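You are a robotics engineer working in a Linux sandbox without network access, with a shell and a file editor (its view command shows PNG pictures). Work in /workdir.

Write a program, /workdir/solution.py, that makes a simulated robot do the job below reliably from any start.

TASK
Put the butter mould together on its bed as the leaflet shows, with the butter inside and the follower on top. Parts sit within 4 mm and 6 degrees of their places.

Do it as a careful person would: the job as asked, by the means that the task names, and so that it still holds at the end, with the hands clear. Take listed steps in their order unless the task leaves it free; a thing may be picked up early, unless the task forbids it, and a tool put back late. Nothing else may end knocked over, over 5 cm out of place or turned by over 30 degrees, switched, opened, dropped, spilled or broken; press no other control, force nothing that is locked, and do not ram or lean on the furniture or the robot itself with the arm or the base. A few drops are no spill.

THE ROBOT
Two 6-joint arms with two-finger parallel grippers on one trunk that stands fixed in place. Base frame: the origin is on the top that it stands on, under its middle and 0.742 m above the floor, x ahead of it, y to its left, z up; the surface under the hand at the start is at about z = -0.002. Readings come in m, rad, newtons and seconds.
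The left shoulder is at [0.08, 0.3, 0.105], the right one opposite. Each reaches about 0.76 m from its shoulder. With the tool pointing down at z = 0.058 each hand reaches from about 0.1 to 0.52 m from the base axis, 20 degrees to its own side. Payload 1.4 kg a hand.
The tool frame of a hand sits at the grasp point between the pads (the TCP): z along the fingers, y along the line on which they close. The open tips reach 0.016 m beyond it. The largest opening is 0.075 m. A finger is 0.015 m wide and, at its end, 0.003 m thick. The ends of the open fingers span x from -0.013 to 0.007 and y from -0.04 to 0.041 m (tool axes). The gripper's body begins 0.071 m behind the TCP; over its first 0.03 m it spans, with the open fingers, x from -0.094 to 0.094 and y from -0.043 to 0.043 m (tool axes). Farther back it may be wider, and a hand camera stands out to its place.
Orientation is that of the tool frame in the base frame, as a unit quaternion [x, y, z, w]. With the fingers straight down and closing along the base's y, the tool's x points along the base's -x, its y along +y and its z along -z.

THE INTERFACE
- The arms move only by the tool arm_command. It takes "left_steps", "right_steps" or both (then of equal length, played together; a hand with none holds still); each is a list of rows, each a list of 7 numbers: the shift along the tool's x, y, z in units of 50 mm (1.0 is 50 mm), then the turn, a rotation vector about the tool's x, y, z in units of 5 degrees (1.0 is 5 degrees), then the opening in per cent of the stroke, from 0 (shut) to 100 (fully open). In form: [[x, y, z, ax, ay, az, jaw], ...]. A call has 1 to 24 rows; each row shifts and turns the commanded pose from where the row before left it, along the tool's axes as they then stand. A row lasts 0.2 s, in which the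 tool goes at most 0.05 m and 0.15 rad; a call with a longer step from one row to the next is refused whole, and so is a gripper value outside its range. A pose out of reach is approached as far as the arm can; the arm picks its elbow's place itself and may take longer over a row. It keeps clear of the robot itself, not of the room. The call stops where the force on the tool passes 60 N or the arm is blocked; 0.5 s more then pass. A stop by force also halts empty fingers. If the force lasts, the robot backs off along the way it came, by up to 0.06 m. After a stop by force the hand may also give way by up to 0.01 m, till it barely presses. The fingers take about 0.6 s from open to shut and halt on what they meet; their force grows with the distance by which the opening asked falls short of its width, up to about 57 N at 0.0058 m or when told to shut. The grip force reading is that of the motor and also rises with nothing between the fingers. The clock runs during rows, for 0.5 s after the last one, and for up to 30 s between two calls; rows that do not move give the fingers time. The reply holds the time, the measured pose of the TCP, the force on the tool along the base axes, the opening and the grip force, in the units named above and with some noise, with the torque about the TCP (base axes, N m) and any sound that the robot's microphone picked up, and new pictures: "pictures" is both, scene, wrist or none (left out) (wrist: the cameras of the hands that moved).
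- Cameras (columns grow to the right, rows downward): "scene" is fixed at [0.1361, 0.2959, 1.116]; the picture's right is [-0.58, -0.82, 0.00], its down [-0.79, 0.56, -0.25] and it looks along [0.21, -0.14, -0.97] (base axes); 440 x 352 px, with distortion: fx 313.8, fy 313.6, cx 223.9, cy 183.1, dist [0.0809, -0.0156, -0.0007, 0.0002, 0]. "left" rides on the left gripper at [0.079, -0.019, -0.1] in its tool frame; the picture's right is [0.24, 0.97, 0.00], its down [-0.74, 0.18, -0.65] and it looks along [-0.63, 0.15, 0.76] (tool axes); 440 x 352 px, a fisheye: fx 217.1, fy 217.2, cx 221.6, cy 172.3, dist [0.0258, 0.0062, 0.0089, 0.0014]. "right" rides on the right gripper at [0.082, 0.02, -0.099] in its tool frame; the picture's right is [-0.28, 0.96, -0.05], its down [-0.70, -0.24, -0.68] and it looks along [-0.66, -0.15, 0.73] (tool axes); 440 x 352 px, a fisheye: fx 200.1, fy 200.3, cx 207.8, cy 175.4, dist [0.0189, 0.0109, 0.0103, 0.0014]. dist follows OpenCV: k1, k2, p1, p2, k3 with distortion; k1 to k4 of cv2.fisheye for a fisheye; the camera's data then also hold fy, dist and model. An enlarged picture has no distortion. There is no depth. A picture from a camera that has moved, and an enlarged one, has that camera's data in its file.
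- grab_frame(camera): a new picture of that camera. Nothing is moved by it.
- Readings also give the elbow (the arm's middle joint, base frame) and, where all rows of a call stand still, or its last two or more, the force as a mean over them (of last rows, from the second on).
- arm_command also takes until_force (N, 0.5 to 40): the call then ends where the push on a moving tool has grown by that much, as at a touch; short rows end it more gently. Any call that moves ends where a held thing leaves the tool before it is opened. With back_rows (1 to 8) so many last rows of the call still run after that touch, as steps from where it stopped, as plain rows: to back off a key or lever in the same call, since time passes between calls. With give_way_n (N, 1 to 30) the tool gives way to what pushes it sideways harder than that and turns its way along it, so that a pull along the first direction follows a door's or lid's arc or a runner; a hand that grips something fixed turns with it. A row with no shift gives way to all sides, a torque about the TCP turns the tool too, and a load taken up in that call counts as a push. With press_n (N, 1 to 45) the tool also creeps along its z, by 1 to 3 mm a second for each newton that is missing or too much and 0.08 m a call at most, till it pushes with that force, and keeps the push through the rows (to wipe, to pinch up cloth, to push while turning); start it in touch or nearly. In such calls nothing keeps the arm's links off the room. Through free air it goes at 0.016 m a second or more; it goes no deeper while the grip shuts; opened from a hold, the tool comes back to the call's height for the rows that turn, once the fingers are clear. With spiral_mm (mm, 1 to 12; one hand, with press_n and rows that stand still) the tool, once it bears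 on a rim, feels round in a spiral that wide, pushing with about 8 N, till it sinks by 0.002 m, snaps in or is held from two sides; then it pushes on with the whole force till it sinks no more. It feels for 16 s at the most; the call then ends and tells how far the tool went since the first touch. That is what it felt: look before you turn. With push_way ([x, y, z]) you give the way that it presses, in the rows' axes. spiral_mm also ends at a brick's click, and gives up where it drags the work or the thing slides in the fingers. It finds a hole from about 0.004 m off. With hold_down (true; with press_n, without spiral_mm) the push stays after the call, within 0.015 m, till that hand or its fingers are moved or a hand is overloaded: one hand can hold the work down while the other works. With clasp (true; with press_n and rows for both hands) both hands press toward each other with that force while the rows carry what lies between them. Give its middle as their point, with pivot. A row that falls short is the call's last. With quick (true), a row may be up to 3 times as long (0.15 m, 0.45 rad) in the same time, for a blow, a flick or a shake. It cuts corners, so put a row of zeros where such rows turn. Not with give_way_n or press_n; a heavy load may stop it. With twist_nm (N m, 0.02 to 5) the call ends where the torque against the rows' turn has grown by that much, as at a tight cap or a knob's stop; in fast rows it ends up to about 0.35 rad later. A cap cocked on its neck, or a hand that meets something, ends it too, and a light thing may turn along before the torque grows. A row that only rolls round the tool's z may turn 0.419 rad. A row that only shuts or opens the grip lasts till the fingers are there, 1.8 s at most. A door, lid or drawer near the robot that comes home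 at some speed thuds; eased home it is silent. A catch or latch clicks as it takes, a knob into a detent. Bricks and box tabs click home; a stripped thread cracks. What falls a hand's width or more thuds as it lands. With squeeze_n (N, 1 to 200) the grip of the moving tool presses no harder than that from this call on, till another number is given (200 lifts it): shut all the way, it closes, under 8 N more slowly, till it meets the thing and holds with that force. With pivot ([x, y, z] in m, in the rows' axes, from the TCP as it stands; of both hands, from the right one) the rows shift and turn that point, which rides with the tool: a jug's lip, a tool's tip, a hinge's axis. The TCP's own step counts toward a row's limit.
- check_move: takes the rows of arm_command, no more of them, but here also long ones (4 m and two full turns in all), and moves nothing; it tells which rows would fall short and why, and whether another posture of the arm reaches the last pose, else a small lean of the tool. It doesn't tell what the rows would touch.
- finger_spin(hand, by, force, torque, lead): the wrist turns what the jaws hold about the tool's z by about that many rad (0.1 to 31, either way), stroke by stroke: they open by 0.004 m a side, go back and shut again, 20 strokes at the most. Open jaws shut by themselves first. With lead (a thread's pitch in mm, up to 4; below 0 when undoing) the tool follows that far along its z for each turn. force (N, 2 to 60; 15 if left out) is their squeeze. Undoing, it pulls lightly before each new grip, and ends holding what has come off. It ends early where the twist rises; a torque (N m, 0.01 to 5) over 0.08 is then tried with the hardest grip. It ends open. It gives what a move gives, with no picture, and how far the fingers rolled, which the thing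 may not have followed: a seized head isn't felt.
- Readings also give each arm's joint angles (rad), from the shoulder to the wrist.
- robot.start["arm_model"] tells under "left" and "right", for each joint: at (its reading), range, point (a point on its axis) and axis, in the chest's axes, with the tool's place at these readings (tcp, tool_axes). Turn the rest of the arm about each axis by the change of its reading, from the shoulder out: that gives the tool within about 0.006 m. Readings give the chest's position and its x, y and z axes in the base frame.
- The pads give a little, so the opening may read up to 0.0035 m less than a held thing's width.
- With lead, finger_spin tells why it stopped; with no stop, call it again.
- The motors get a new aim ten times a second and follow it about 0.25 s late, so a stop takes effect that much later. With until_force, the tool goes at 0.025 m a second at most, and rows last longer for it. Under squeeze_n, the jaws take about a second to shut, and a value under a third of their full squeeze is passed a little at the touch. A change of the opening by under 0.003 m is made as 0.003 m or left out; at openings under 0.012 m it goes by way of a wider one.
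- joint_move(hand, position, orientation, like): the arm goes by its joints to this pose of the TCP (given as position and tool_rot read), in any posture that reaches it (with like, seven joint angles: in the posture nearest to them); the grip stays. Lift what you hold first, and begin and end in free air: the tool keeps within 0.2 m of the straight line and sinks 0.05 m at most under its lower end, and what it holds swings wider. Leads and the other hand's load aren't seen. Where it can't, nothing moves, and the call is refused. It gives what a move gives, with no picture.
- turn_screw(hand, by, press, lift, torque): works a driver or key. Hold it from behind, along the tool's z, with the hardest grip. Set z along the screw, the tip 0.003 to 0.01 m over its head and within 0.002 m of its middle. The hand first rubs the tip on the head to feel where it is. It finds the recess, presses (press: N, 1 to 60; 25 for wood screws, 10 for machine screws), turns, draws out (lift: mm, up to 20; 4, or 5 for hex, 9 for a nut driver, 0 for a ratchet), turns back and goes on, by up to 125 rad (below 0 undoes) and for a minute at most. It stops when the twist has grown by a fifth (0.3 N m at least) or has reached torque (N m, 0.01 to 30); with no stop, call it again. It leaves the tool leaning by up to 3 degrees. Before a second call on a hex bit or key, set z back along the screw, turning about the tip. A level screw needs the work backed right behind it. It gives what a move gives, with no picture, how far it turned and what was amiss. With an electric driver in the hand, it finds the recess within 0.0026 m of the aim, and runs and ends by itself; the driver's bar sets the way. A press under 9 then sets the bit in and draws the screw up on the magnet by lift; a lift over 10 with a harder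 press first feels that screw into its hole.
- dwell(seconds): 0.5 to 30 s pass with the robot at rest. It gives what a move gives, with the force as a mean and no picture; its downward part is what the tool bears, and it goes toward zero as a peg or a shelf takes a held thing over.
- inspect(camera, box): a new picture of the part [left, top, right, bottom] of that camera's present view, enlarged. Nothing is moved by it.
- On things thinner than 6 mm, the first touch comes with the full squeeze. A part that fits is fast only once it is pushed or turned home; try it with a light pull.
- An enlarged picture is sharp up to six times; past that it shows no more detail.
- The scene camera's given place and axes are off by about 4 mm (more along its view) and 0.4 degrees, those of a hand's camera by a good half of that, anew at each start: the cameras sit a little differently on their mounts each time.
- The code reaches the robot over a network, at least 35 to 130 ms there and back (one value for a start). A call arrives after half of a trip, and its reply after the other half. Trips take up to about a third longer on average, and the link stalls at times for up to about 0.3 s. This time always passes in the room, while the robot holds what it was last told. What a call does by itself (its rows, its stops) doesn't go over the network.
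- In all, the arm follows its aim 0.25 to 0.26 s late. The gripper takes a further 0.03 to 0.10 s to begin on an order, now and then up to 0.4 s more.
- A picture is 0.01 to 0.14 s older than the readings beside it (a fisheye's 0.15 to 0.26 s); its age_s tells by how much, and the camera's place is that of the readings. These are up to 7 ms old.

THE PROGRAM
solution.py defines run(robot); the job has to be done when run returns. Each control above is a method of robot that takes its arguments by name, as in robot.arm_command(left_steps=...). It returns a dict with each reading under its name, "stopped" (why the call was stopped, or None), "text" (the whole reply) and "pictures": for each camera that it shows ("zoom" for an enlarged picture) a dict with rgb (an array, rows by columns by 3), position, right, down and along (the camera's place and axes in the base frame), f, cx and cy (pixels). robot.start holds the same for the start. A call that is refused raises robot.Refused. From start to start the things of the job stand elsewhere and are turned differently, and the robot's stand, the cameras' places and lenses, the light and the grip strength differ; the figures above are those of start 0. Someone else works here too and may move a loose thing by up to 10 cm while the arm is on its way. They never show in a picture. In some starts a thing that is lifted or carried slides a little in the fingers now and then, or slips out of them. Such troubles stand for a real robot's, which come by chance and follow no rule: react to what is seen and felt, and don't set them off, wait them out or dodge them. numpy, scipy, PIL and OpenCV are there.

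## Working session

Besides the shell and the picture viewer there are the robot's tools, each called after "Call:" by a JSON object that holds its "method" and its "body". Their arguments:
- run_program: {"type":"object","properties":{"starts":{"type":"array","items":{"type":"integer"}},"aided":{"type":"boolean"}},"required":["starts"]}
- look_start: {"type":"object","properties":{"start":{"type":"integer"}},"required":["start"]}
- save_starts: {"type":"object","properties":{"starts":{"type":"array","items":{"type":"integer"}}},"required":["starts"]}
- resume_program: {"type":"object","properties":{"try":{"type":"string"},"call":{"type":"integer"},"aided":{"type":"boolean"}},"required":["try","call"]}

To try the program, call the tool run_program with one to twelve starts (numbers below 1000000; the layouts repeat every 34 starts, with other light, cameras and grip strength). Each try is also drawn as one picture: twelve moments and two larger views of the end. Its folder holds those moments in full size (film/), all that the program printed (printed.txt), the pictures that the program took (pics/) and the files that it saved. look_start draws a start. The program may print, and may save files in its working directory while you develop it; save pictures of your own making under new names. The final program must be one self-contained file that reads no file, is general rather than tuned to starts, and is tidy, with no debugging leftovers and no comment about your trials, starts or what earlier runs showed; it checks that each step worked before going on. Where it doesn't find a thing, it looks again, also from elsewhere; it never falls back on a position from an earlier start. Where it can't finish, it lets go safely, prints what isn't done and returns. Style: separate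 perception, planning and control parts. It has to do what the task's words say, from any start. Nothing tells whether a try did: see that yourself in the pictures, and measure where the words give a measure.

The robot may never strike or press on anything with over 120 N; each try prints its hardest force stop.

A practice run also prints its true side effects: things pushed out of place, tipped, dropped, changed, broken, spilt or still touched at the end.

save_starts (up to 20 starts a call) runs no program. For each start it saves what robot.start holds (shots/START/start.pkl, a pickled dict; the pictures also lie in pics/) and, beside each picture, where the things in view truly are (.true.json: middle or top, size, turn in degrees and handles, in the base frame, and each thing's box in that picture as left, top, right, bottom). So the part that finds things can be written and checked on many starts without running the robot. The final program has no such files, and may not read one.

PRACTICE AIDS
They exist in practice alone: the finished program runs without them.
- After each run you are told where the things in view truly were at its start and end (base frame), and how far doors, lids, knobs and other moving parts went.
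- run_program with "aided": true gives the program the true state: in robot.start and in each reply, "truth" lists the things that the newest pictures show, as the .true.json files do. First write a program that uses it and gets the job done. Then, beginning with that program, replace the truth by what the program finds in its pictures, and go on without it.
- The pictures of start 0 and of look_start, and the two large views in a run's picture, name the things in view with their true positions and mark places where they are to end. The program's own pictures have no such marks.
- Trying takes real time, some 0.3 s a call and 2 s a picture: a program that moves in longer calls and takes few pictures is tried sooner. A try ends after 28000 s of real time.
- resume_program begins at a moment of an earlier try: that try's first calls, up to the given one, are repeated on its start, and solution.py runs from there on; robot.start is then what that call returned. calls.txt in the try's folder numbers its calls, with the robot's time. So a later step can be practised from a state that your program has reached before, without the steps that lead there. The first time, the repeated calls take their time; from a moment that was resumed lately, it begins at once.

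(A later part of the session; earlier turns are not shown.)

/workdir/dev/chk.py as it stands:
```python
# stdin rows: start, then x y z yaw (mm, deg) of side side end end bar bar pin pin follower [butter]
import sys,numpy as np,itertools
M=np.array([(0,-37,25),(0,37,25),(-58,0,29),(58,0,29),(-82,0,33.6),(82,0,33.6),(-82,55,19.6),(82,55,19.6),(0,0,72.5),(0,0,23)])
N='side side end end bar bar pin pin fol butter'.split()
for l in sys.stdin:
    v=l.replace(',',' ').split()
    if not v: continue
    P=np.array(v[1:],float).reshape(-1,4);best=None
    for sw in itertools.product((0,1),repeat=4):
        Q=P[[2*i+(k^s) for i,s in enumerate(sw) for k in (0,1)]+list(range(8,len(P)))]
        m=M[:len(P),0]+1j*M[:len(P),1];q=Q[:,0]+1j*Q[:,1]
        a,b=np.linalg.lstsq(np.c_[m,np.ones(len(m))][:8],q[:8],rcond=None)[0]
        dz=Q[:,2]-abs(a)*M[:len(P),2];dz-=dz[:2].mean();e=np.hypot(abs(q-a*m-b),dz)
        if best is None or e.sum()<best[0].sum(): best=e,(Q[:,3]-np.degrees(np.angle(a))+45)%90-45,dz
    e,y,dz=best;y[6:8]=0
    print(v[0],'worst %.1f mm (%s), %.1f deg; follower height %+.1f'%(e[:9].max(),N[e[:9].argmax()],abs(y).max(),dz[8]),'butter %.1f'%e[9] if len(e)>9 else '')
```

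View /tmp/b.png

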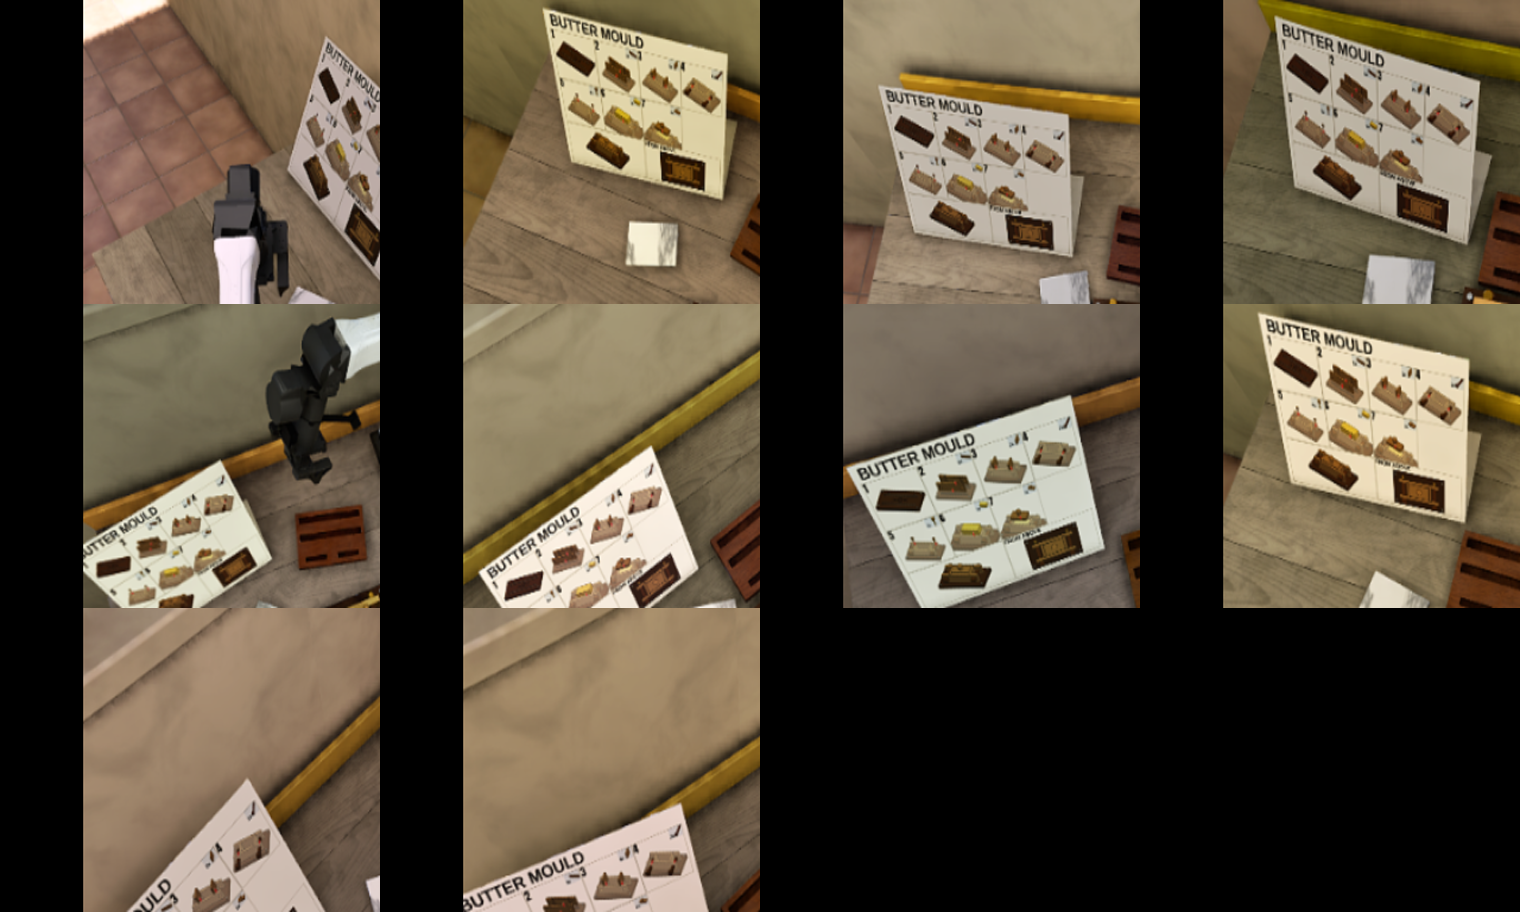

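Call:
{"method": "run_program", "body": {"starts": [633,634,636,637,638,639,640,641,642,643]}}

```text
start 633: the program ran to its end; ended at 901 s after 819 calls; force stops 0; side effects: none; picture: runs/074_start633/film.png
truly, at the start (base frame, m): long mould side middle [0.501, 0.221, 0.032], turned -102.0 degrees; short mould end middle [0.451, 0.288, 0.028], turned 78.0 degrees; tie bar middle [0.33, -0.013, 0.006], turned 173.0 degrees; brass pin middle [0.154, 0.146, 0.001], turned -77.0 degrees; long mould side middle [0.55, 0.211, 0.032], turned -102.0 degrees; short mould end middle [0.429, 0.18, 0.028], turned 78.0 degrees; tie bar middle [0.489, -0.083, 0.006], turned -99.0 degrees; brass pin middle [0.285, 0.023, 0.001], turned -179.0 degrees; butter pat middle [0.517, 0.443, 0.017], turned -113.0 degrees; knobbed follower middle [0.239, 0.482, 0.021], turned 32.0 degrees; buttermilk jug middle [0.547, -0.362, 0.099], turned 77.0 degrees; marble slab middle [0.403, 0.466, -0.002], turned -93.0 degrees; pin holder middle [0.191, 0.054, 0.016], turned -79.0 degrees; board holder middle [0.495, 0.222, 0.003], turned -102.0 degrees
truly, at the end (base frame, m): long mould side middle [0.274, 0.253, 0.041], turned -101.0 degrees; short mould end middle [0.322, 0.304, 0.045], turned -11.0 degrees; tie bar middle [0.325, 0.327, 0.05], turned -100.0 degrees; brass pin middle [0.381, 0.316, 0.036], turned 47.0 degrees; long mould side middle [0.348, 0.239, 0.041], turned 79.0 degrees; short mould end middle [0.301, 0.188, 0.045], turned 169.0 degrees; tie bar middle [0.295, 0.166, 0.05], turned -101.0 degrees; brass pin middle [0.35, 0.156, 0.036], turned 113.0 degrees; knobbed follower middle [0.312, 0.246, 0.089], turned -101.0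 degrees; marble slab middle [0.403, 0.466, -0.002], turned -93.0 degrees; buttermilk jug middle [0.547, -0.362, 0.099], turned 77.0 degrees; board holder middle [0.495, 0.222, 0.003], turned -102.0 degrees; pin holder middle [0.191, 0.054, 0.016], turned -79.0 degrees; butter mould leaflet middle [0.696, 0.532, 0.126], turned -103.0 degrees
The mould is put together.

start 634: the program ran to its end; ended at 1059 s after 985 calls; force stops 0; side effects: bm butter broken; picture: runs/074_start634/film.png
truly, at the start (base frame, m): long mould side middle [0.512, 0.133, 0.032], turned -124.0 degrees; short mould end middle [0.492, 0.21, 0.028], turned 59.0 degrees; tie bar middle [0.178, 0.351, 0.007], turned 146.0 degrees; brass pin middle [0.256, -0.032, 0.002], turned 163.0 degrees; long mould side middle [0.552, 0.107, 0.032], turned -124.0 degrees; short mould end middle [0.433, 0.123, 0.028], turned 56.0 degrees; tie bar middle [0.135, -0.017, 0.007], turned 121.0 degrees; brass pin middle [0.394, 0.009, 0.002], turned -103.0 degrees; butter pat middle [0.596, 0.427, 0.026], turned 90.0 degrees; knobbed follower middle [0.494, 0.523, 0.021], turned -141.0 degrees; buttermilk jug middle [0.337, -0.412, 0.101], turned 29.0 degrees
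truly, at the end (base frame, m): long mould side middle [0.333, 0.284, 0.041], turned -130.0 degrees; short mould end middle [0.397, 0.303, 0.045], turned -41.0 degrees; tie bar middle [0.309, 0.201, 0.049], turned -131.0 degrees; brass pin middle [0.452, 0.287, 0.036], turned -72.0 degrees; long mould side middle [0.387, 0.237, 0.041], turned 50.0 degrees; short mould end middle [0.324, 0.217, 0.045], turned -40.0 degrees; tie bar middle [0.41, 0.322, 0.049], turned -130.0 degrees; brass pin middle [0.35, 0.166, 0.036], turned 38.0 degrees; knobbed follower middle [0.361, 0.261, 0.086], turned -131.0 degrees; buttermilk jug middle [0.337, -0.412, 0.101], turned 29.0 degrees; pin holder middle [0.187, 0.161, 0.011], turned -162.0 degrees; marble slab middle [0.579, 0.364, 0.0], turned -140.0 degrees; board holder middle [0.507, 0.136, 0.004], turned -124.0 degrees
The mould is put together.

start 636: the program ran to its end; ended at 1265 s after 1104 calls; force stops 0; side effects: none; picture: runs/074_start636/film.png
truly, at the start (base frame, m): long mould side middle [0.572, -0.258, 0.035], turned -83.0 degrees; short mould end middle [0.508, -0.214, 0.031], turned 97.0 degrees; tie bar middle [0.184, -0.17, 0.011], turned 97.0 degrees; brass pin middle [0.174, -0.424, 0.006], turned -161.0 degrees; long mould side middle [0.618, -0.252, 0.035], turned -83.0 degrees; short mould end middle [0.521, -0.316, 0.031], turned 97.0 degrees; tie bar middle [0.527, -0.521, 0.011], turned 142.0 degrees; brass pin middle [0.38, -0.422, 0.006], turned 30.0 degrees; butter pat middle [0.381, 0.151, 0.021], turned 60.0 degrees; knobbed follower middle [0.151, -0.056, 0.024], turned -119.0 degrees; pin holder middle [0.293, -0.434, 0.015], turned -79.0 degrees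; butter mould leaflet middle [0.589, 0.181, 0.136], turned -87.0 degrees; marble slab middle [0.365, 0.01, 0.004], turned -96.0 degrees
truly, at the end (base frame, m): long mould side middle [0.303, -0.22, 0.044], turned -80.0 degrees; short mould end middle [0.328, -0.161, 0.047], turned 10.0 degrees; tie bar middle [0.351, -0.289, 0.052], turned -80.0 degrees; brass pin middle [0.402, -0.28, 0.039], turned 157.0 degrees; long mould side middle [0.371, -0.208, 0.044], turned 100.0 degrees; short mould end middle [0.347, -0.268, 0.047], turned -170.0 degrees; tie bar middle [0.324, -0.139, 0.052], turned -79.0 degrees; brass pin middle [0.375, -0.129, 0.039], turned 58.0 degrees; butter pat middle [0.338, -0.214, 0.042], turned 100.0 degrees; knobbed follower middle [0.338, -0.215, 0.088], turned 100.0 degrees; pin holder middle [0.293, -0.434, 0.015], turned -79.0 degrees; board holder middle [0.564, -0.259, 0.008], turned -83.0 degrees; marble slab middle [0.365, 0.01, 0.004], turned -96.0 degrees; butter mould leaflet middle [0.589, 0.181, 0.136], turned -87.0 degrees
The mould is put together.

start 637: the program ran to its end; ended at 1183 s after 1047 calls; force stops 0; side effects: none; picture: runs/074_start637/film.png
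truly, at the start (base frame, m): long mould side middle [0.456, 0.035, 0.035], turned -116.0 degrees; short mould end middle [0.426, 0.108, 0.031], turned 64.0 degrees; tie bar middle [0.283, -0.215, 0.01], turned 168.0 degrees; brass pin middle [0.265, -0.015, 0.005], turned 18.0 degrees; long mould side middle [0.499, 0.015, 0.035], turned -116.0 degrees; short mould end middle [0.38, 0.013, 0.031], turned 62.0 degrees; tie bar middle [0.182, -0.117, 0.01], turned 98.0 degrees; brass pin middle [0.089, 0.012, 0.005], turned 99.0 degrees; butter pat middle [0.499, 0.297, 0.028], turned -18.0 degrees; knobbed follower middle [0.247, 0.438, 0.024], turned 114.0 degrees; marble slab middle [0.452, 0.282, 0.002], turned -121.0 degrees; buttermilk jug middle [0.345, -0.509, 0.103], turned 119.0 degrees; board holder middle [0.451, 0.038, 0.007], turned -116.0 degrees; butter mould leaflet middle [0.778, 0.26, 0.128], turned -115.0 degrees; pin holder middle [0.165, 0.009, 0.014], turned -152.0 degrees
truly, at the end (base frame, m): long mould side middle [0.245, 0.178, 0.043], turned -123.0 degrees; short mould end middle [0.305, 0.206, 0.047], turned 147.0 degrees; tie bar middle [0.317, 0.225, 0.052], turned -123.0 degrees; brass pin middle [0.276, 0.064, 0.039], turned 88.0 degrees; long mould side middle [0.304, 0.14, 0.043], turned 57.0 degrees; short mould end middle [0.244, 0.112, 0.047], turned 147.0 degrees; tie bar middle [0.232, 0.094, 0.052], turned -123.0 degrees; brass pin middle [0.362, 0.196, 0.039], turned -135.0 degrees; butter pat middle [0.274, 0.159, 0.041], turned 57.0 degrees; knobbed follower middle [0.274, 0.159, 0.089], turned 57.0 degrees; buttermilk jug middle [0.345, -0.509, 0.103], turned 119.0 degrees; marble slab middle [0.452, 0.282,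 0.002], turned -121.0 degrees; pin holder middle [0.165, 0.009, 0.014], turned -152.0 degrees; board holder middle [0.451, 0.038, 0.007], turned -116.0 degrees
The mould is put together.

start 638: the program ran to its end; ended at 1174 s after 882 calls; force stops 0; side effects: none; picture: runs/074_start638/film.png
truly, at the start (base frame, m): long mould side middle [0.477, 0.156, 0.04], turned -121.0 degrees; short mould end middle [0.452, 0.239, 0.035], turned 58.0 degrees; tie bar middle [0.266, 0.053, 0.012], turned 44.0 degrees; brass pin middle [0.154, 0.336, 0.007], turned -85.0 degrees; long mould side middle [0.522, 0.128, 0.04], turned -122.0 degrees; short mould end middle [0.391, 0.14, 0.035], turned 58.0 degrees; tie bar middle [0.2, -0.08, 0.012], turned 146.0 degrees; brass pin middle [0.042, 0.128, 0.007], turned -95.0 degrees; butter pat middle [0.565, 0.35, 0.03], turned 67.0 degrees; knobbed follower middle [0.313, 0.481, 0.027], turned 166.0 degrees; buttermilk jug middle [0.257, -0.461, 0.105], turned 120.0 degrees; pin holder middle [0.135, 0.14, 0.016], turned -90.0 degrees; board holder middle [0.472, 0.159, 0.009], turned -122.0 degrees; marble slab middle [0.589, 0.415, 0.004], turned -175.0 degrees
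truly, at the end (base frame, m): long mould side middle [0.283, 0.285, 0.049], turned -128.0 degrees; short mould end middle [0.35, 0.309, 0.053], turned -38.0 degrees; tie bar middle [0.26, 0.192, 0.059], turned -128.0 degrees; brass pin middle [0.147, 0.371, 0.007], turned -68.0 degrees; long mould side middle [0.344, 0.237, 0.049], turned 52.0 degrees; short mould end middle [0.276, 0.212, 0.053], turned -38.0 degrees; tie bar middle [0.367, 0.33, 0.059], turned -128.0 degrees; brass pin middle [0.306, 0.156, 0.044], turned -154.0 degrees; butter pat middle [0.565, 0.35, 0.03], turned 67.0 degrees; knobbed follower middle [0.344, 0.528, 0.027], turned 167.0 degrees; buttermilk jug middle [0.257, -0.461, 0.105], turned 120.0 degrees; marble slab middle [0.589, 0.415, 0.004], turned -175.0 degrees; board holder middle [0.472, 0.159, 0.009], turned -122.0 degrees; pin holder middle [0.135, 0.14, 0.016], turned -90.0 degrees
Stopped: the hands cannot get at what comes next.
Not in place: pin, butter, follower.

start 639: the program ran to its end; ended at 1087 s after 960 calls; force stops 0; side effects: none; picture: runs/074_start639/film.png
truly, at the start (base frame, m): long mould side middle [0.49, -0.025, 0.039], turned -146.0 degrees; short mould end middle [0.501, 0.063, 0.035], turned 34.0 degrees; tie bar middle [0.263, -0.062, 0.011], turned 45.0 degrees; brass pin middle [0.346, -0.168, 0.006], turned 128.0 degrees; long mould side middle [0.52, -0.069, 0.039], turned -146.0 degrees; short mould end middle [0.403, -0.003, 0.035], turned 34.0 degrees; tie bar middle [0.026, -0.104, 0.011], turned -31.0 degrees; brass pin middle [0.13, 0.16, 0.006], turned 108.0 degrees; butter pat middle [0.575, 0.182, 0.03], turned -19.0 degrees; knobbed follower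 middle [0.286, 0.316, 0.027], turned 111.0 degrees; marble slab middle [0.588, 0.208, 0.002], turned -123.0 degrees; buttermilk jug middle [0.151, -0.475, 0.103], turned 108.0 degrees; board holder middle [0.486, -0.02, 0.008], turned -146.0 degrees; pin holder middle [0.111, 0.066, 0.016], turned -116.0 degrees
truly, at the end (base frame, m): long mould side middle [0.31, 0.177, 0.049], turned -136.0 degrees; short mould end middle [0.292, 0.104, 0.053], turned -46.0 degrees; tie bar middle [0.274, 0.088, 0.058], turned -136.0 degrees; brass pin middle [0.441, 0.166, 0.043], turned 101.0 degrees; long mould side middle [0.365, 0.12, 0.049], turned 44.0 degrees; short mould end middle [0.382, 0.191, 0.053], turned -46.0 degrees; tie bar middle [0.4, 0.209, 0.058], turned -136.0 degrees; brass pin middle [0.316, 0.044, 0.043], turned 74.0 degrees; knobbed follower middle [0.337, 0.148, 0.1], turned -136.0 degrees; buttermilk jug middle [0.151, -0.475, 0.103], turned 108.0 degrees; board holder middle [0.486, -0.02, 0.008], turned -146.0 degrees
The mould is put together.

start 640: the program ran to its end; ended at 977 s after 848 calls; force stops 0; side effects: none; picture: runs/074_start640/film.png
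truly, at the start (base frame, m): long mould side middle [0.448, 0.009, 0.027], turned -147.0 degrees; short mould end middle [0.46, 0.086, 0.023], turned 33.0 degrees; tie bar middle [0.153, -0.051, 0.003], turned 14.0 degrees; brass pin middle [0.254, -0.086, -0.002], turned 119.0 degrees; long mould side middle [0.473, -0.03, 0.027], turned -147.0 degrees; short mould end middle [0.373, 0.03, 0.023], turned 33.0 degrees; tie bar middle [0.512, -0.18, 0.003], turned 160.0 degrees; butter pat middle [0.287, 0.305, 0.013], turned -160.0 degrees; knobbed follower middle [0.523, 0.295, 0.016], turned 48.0 degrees; marble slab middle [0.612, 0.228, -0.004], turned -134.0 degrees; board holder middle [0.445, 0.014, 0.0], turned -147.0 degrees; pin holder middle [0.183, 0.073, 0.012], turned -117.0 degrees; buttermilk jug middle [0.133, -0.479, 0.097], turned 69.0 degrees
truly, at the end (base frame, m): long mould side middle [0.355, 0.182, 0.036], turned -148.0 degrees; short mould end middle [0.327, 0.122, 0.039], turned -58.0 degrees; tie bar middle [0.308, 0.111, 0.044], turned -148.0 degrees; brass pin middle [0.465, 0.15, 0.031], turned -106.0 degrees; long mould side middle [0.391, 0.123, 0.036], turned 32.0 degrees; short mould end middle [0.42, 0.181, 0.039], turned -58.0 degrees; tie bar middle [0.438, 0.193, 0.044], turned -148.0 degrees; brass pin middle [0.335, 0.067, 0.031], turned -65.0 degrees; butter pat middle [0.371, 0.149, 0.034], turned -148.0 degrees; knobbed follower middle [0.373, 0.152, 0.08], turned 32.0 degrees; buttermilk jug middle [0.133, -0.479, 0.097], turned 69.0 degrees; board holder middle [0.445, 0.014, 0.0], turned -147.0 degrees; pin holder middle [0.183, 0.073, 0.012], turned -117.0 degrees
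The mould is put together.

start 641: the program ran to its end; ended at 960 s after 922 calls; force stops 0; side effects: none; picture: runs/074_start641/film.png
truly, at the start (base frame, m): long mould side middle [0.399, -0.127, 0.028], turned -168.0 degrees; short mould end middle [0.436, -0.06, 0.024], turned 12.0 degrees; tie bar middle [0.404, -0.267, 0.004], turned -57.0 degrees; brass pin middle [0.158, -0.002, -0.001], turned 150.0 degrees; long mould side middle [0.408, -0.172, 0.028], turned -168.0 degrees; short mould end middle [0.336, -0.082, 0.024], turned 12.0 degrees; tie bar middle [0.137, -0.219, 0.004], turned -166.0 degrees; brass pin middle [0.227, -0.062, -0.001], turned -95.0 degrees; butter pat middle [0.505, 0.257, 0.014], turned -80.0 degrees; knobbed follower middle [0.341, 0.184, 0.017], turned -172.0 degrees; board holder middle [0.397, -0.122, 0.001], turned -168.0 degrees; marble slab middle [0.588, 0.058, -0.003], turned 148.0 degrees; butter mould leaflet middle [0.802, -0.186, 0.129], turned -163.0 degrees
truly, at the end (base frame, m): long mould side middle [0.337, 0.085, 0.036], turned -168.0 degrees; short mould end middle [0.396, 0.062, 0.04], turned 101.0 degrees; tie bar middle [0.418, 0.068, 0.045], turned -169.0 degrees; brass pin middle [0.28, -0.014, 0.032], turned 70.0 degrees; long mould side middle [0.351, 0.018, 0.036], turned 12.0 degrees; short mould end middle [0.291, 0.041, 0.04], turned 101.0 degrees; tie bar middle [0.27, 0.037, 0.045], turned -168.0 degrees; brass pin middle [0.428, 0.017, 0.032], turned -168.0 degrees; knobbed follower middle [0.345, 0.053, 0.081], turned -168.0 degrees; board holder middle [0.397, -0.122, 0.001], turned -168.0 degrees
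The mould is put together.

start 642: the program ran to its end; ended at 1090 s after 1031 calls; force stops 0; side effects: none; picture: runs/074_start642/film.png
truly, at the start (base frame, m): long mould side middle [0.292, -0.208, 0.038], turned 171.0 degrees; short mould end middle [0.36, -0.152, 0.033], turned -9.0 degrees; tie bar middle [0.223, 0.159, 0.01], turned -51.0 degrees; brass pin middle [0.429, 0.146, 0.005], turned -87.0 degrees; long mould side middle [0.284, -0.26, 0.038], turned 171.0 degrees; short mould end middle [0.245, -0.134, 0.033], turned -9.0 degrees; tie bar middle [0.064, -0.107, 0.01], turned 178.0 degrees; brass pin middle [0.463, 0.126, 0.005], turned 92.0 degrees; butter pat middle [0.629, -0.17, 0.028], turned 78.0 degrees; knobbed follower middle [0.504, 0.053, 0.026], turned 90.0 degrees; board holder middle [0.293, -0.202, 0.007], turned 171.0 degrees; marble slab middle [0.557, -0.116, 0.002], turned 126.0 degrees; butter mould leaflet middle [0.644, -0.364, 0.133], turned 161.0 degrees; pin holder middle [0.118, 0.025, 0.045], turned -39.0 degrees
truly, at the end (base frame, m): long mould side middle [0.325, 0.02, 0.047], turned 171.0 degrees; short mould end middle [0.379, -0.028, 0.051], turned 81.0 degrees; tie bar middle [0.234, -0.005, 0.057], turned 172.0 degrees; brass pin middle [0.225, -0.063, 0.042], turned -155.0 degrees; long mould side middle [0.314, -0.058, 0.047], turned -8.0 degrees; short mould end middle [0.258, -0.01, 0.051], turned 81.0 degrees; tie bar middle [0.405, -0.031, 0.057], turned 171.0 degrees; brass pin middle [0.397, -0.089, 0.042], turned -141.0 degrees; knobbed follower middle [0.319, -0.018, 0.097], turned 172.0 degrees; board holder middle [0.293, -0.202, 0.007], turned 171.0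 degrees; marble slab middle [0.557, -0.115, 0.002], turned 127.0 degrees; butter mould leaflet middle [0.644, -0.364, 0.133], turned 161.0 degrees; pin holder middle [0.118, 0.025, 0.045], turned -39.0 degrees
The mould is put together.

start 643: the program ran to its end; ended at 1115 s after 1121 calls; force stops 0; side effects: none; picture: runs/074_start643/film.png
truly, at the start (base frame, m): long mould side middle [0.508, 0.051, 0.032], turned -154.0 degrees; short mould end middle [0.53, 0.128, 0.028], turned 26.0 degrees; tie bar middle [0.265, 0.024, 0.007], turned -143.0 degrees; brass pin middle [0.427, 0.381, 0.002], turned 102.0 degrees; long mould side middle [0.529, 0.007, 0.032], turned -154.0 degrees; short mould end middle [0.434, 0.082, 0.028], turned 26.0 degrees; tie bar middle [0.14, -0.047, 0.007], turned -125.0 degrees; brass pin middle [0.216, 0.293, 0.002], turned 147.0 degrees; butter pat middle [0.354, 0.496, 0.018], turned -50.0 degrees; knobbed follower middle [0.649, 0.319, 0.029], turned 85.0 degrees; marble slab middle [0.601, 0.277, -0.001], turned -107.0 degrees; buttermilk jug middle [0.171, -0.421, 0.1], turned 46.0 degrees; board holder middle [0.506, 0.056, 0.004], turned -154.0 degrees; pin holder middle [0.172, 0.128, 0.011], turned -146.0 degrees
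truly, at the end (base frame, m): long mould side middle [0.339, 0.225, 0.041], turned -140.0 degrees; short mould end middle [0.318, 0.161, 0.045], turned -50.0 degrees; tie bar middle [0.422, 0.248, 0.05], turned -140.0 degrees; brass pin middle [0.334, 0.104, 0.036], turned -62.0 degrees; long mould side middle [0.385, 0.169, 0.041], turned 40.0 degrees; short mould end middle [0.405, 0.233, 0.045], turned -50.0 degrees; tie bar middle [0.3, 0.146, 0.05], turned -140.0 degrees; brass pin middle [0.457, 0.206, 0.036], turned 40.0 degrees; butter pat middle [0.361, 0.198, 0.039], turned -139.0 degrees; knobbed follower middle [0.363, 0.198, 0.087], turned 40.0 degrees; buttermilk jug middle [0.171, -0.421, 0.1], turned 46.0 degrees; pin holder middle [0.172, 0.128, 0.011], turned -146.0 degrees; marble slab middle [0.601, 0.277, -0.001], turned -107.0 degrees; board holder middle [0.507, 0.054, 0.004], turned -153.0 degrees
The mould is put together.
```

View /workdir/runs/074_start634/film.png

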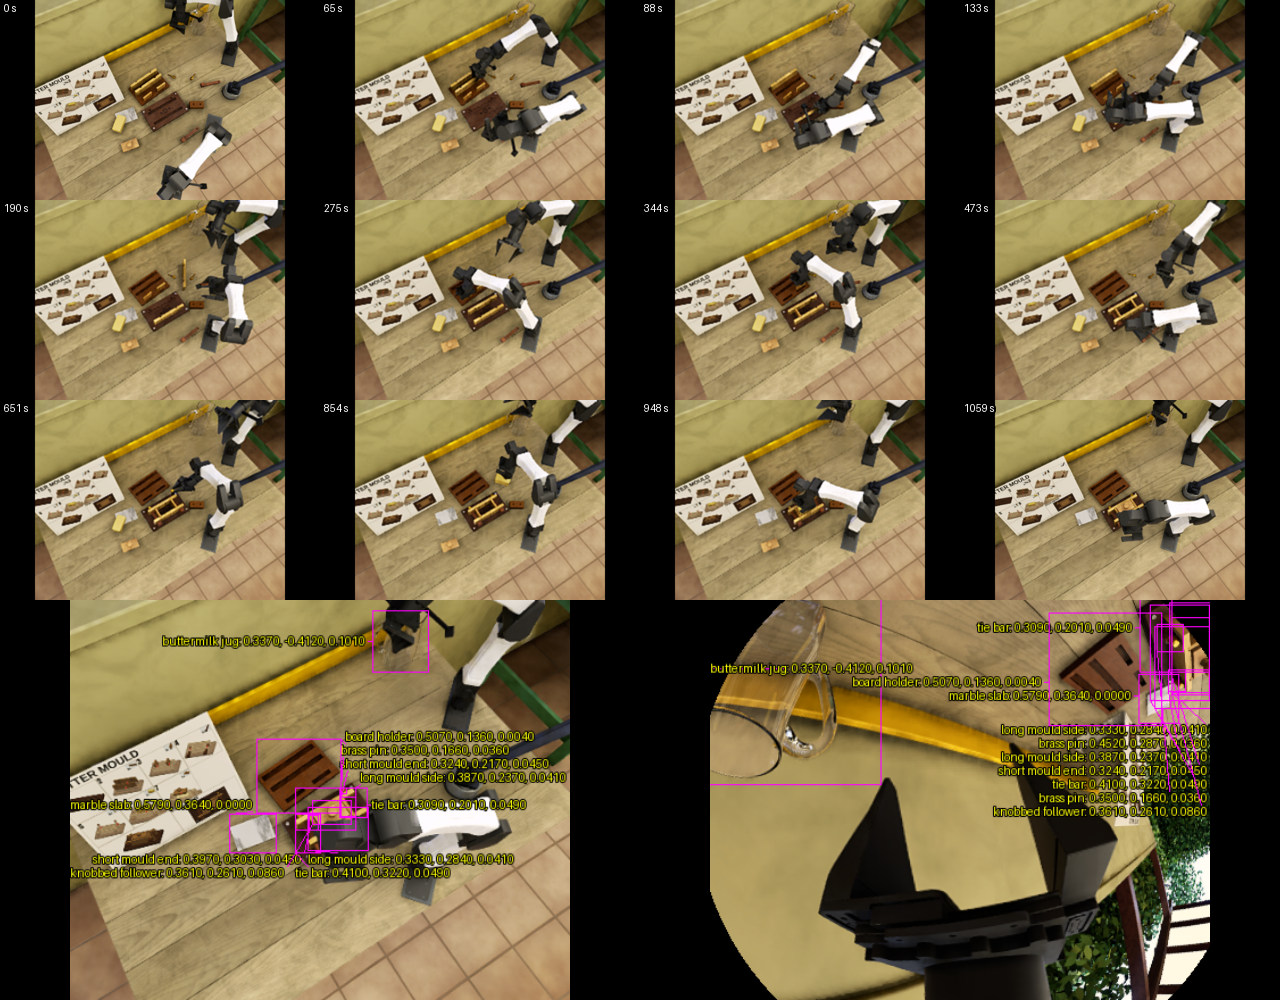

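View /workdir/runs/074_start638/film.png

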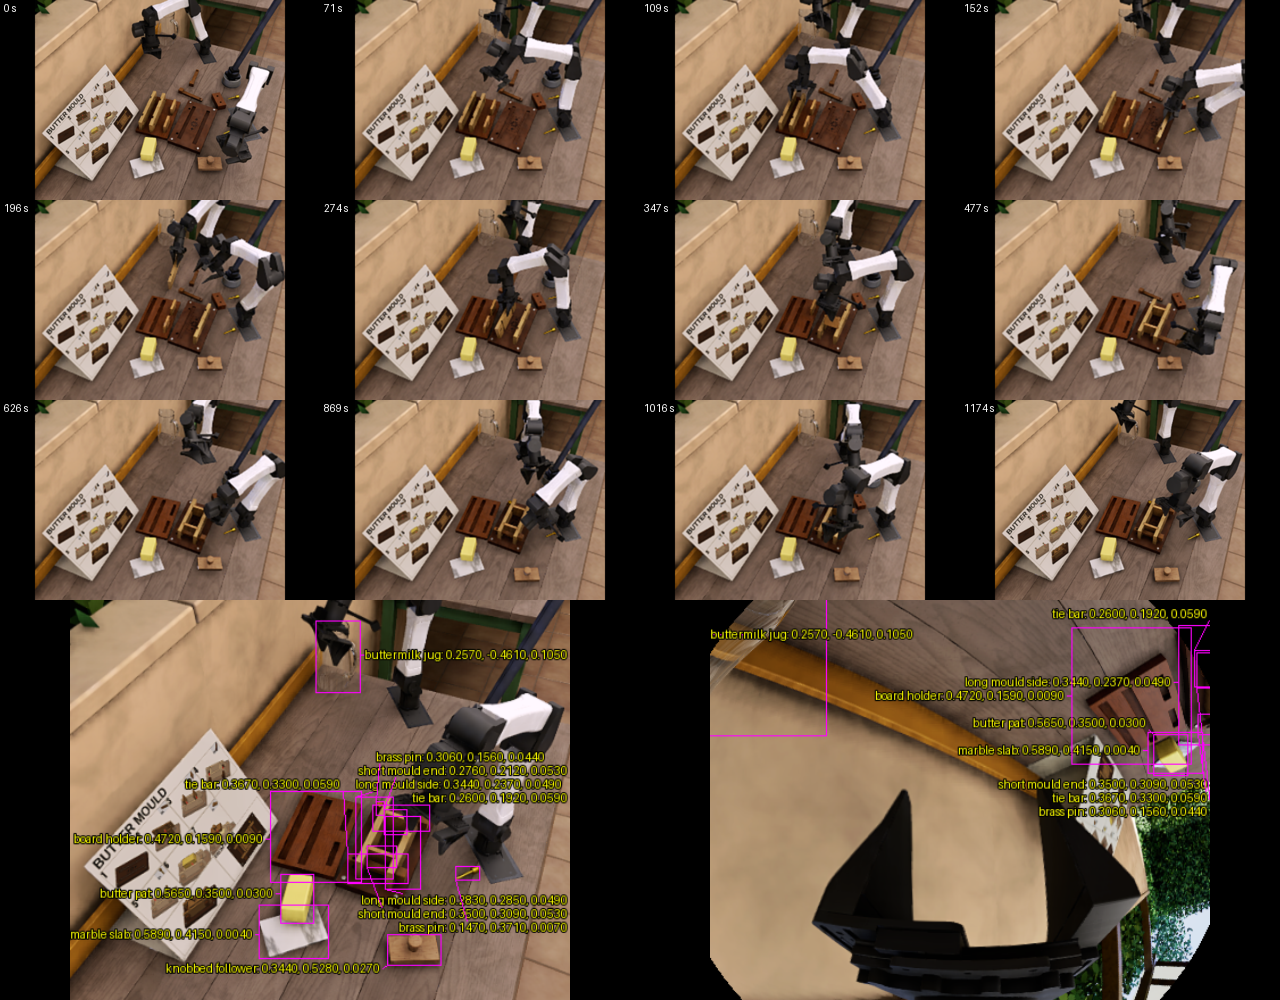

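```bash
cd /workdir && rm -rf runs/073*/pics; cat > /tmp/r074.txt <<E
633 274 253 41 -101 348 239 41 79 322 304 45 -11 301 188 45 169 325 327 50 -100 295 166 50 -101 381 316 36 47 350 156 36 113 312 246 89 -101
634 333 284 41 -130 387 237 41 50 397 303 45 -41 324 217 45 -40 309 201 49 -131 410 322 49 -130 452 287 36 0 350 166 36 0 361 261 86 -131
636 303 -220 44 -80 371 -208 44 100 328 -161 47 10 347 -268 47 -170 351 -289 52 -80 324 -139 52 -79 402 -280 39 0 375 -129 39 0 338 -215 88 100 338 -214 42 100
637 245 178 43 -123 304 140 43 57 305 206 47 147 244 112 47 147 317 225 52 -123 232 94 52 -123 276 64 39 0 362 196 39 0 274 159 89 57 274 159 41 57
639 310 177 49 -136 365 120 49 44 292 104 53 -46 382 191 53 -46 274 88 58 -136 400 209 58 -136 441 166 43 0 316 44 43 0 337 148 100 -136
640 355 182 36 -148 391 123 36 32 327 122 39 -58 420 181 39 -58 308 111 44 -148 438 193 44 -148 465 150 31 0 335 67 31 0 373 152 80 32 371 149 34 -148
641 337 85 36 -168 351 18 36 12 396 62 40 101 291 41 40 101 418 68 45 -169 270 37 45 -168 280 -14 32 0 428 17 32 0 345 53 81 -168
642 325 20 47 171 314 -58 47 -8 379 -28 51 81 258 -10 51 81 234 -5 57 172 405 -31 57 171 225 -63 42 0 397 -89 42 0 319 -18 97 172
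643 339 225 41 -140 385 169 41 40 318 161 45 -50 405 233 45 -50 422 248 50 -140 300 146 50 -140 334 104 36 0 457 206 36 0 363 198 87 40 361 198 39 -139
E
python dev/chk.py < /tmp/r074.txt; wc -l src/*; ls dev; cat mk.sh
```

```text
633 worst 1.3 mm (end), 0.6 deg; follower height +0.4 
634 worst 1.4 mm (bar), 0.9 deg; follower height -0.9 
636 worst 1.2 mm (fol), 0.8 deg; follower height -0.4 butter 0.5
637 worst 1.3 mm (pin), 0.0 deg; follower height +0.5 butter 0.6
639 worst 1.1 mm (pin), 0.0 deg; follower height +0.2 
640 worst 1.2 mm (end), 0.3 deg; follower height -0.6 butter 3.6
641 worst 2.1 mm (fol), 0.7 deg; follower height +1.1 
642 worst 1.3 mm (bar), 0.5 deg; follower height -0.2 
643 worst 2.0 mm (fol), 1.4 deg; follower height -0.3 butter 1.3
   201 src/a_head.py
   238 src/b_shapes.py
   227 src/c_kit.py
   266 src/d_vision.py
   381 src/e_search.py
   588 src/f_scene.py
   197 src/g_room.py
   547 src/h_route.py
   214 src/i_control.py
   459 src/j_job.py
  3318 total
a4.py
ba.py
barp.py
basic.py
bw.py
cal.pkl
cal2.py
chk.py
det.py
det2.py
e1.py
e2.py
e3.py
e4.py
ed.py
endv.py
fall.py
fin.py
fin2.py
fingers.py
flake.py
fric.py
geo.py
gp.py
h_air.py
h_butter.py
h_chk.py
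h_deep.py
h_drop.py
h_fric.py
h_id.py
h_lift.py
h_map.py
h_pos.py
h_pre.py
h_sag.py
h_short.py
h_sq.py
h_time.py
h_wedge.py
harness.py
hue.py
hull.py
lib.py
look.py
lostv.py
main.py
mem.py
mksv.py
mon.sh
pinb.py
pinfit.py
pins.py
plan.py
pshapes.py
rect.py
rel.py
replay.py
stat.py
stuck.py
syn.py
top.py
tr.py
wat.py
why.py
wrap.py
#!/bin/bash
cd /workdir; echo "${1:-{\}}" > cfg.json; (cat src/*.py dev/harness.py; echo "CFG=$(cat cfg.json)"; cat dev/main.py) > solution.py; python -c "import ast;ast.parse(open('solution.py').read())"
```

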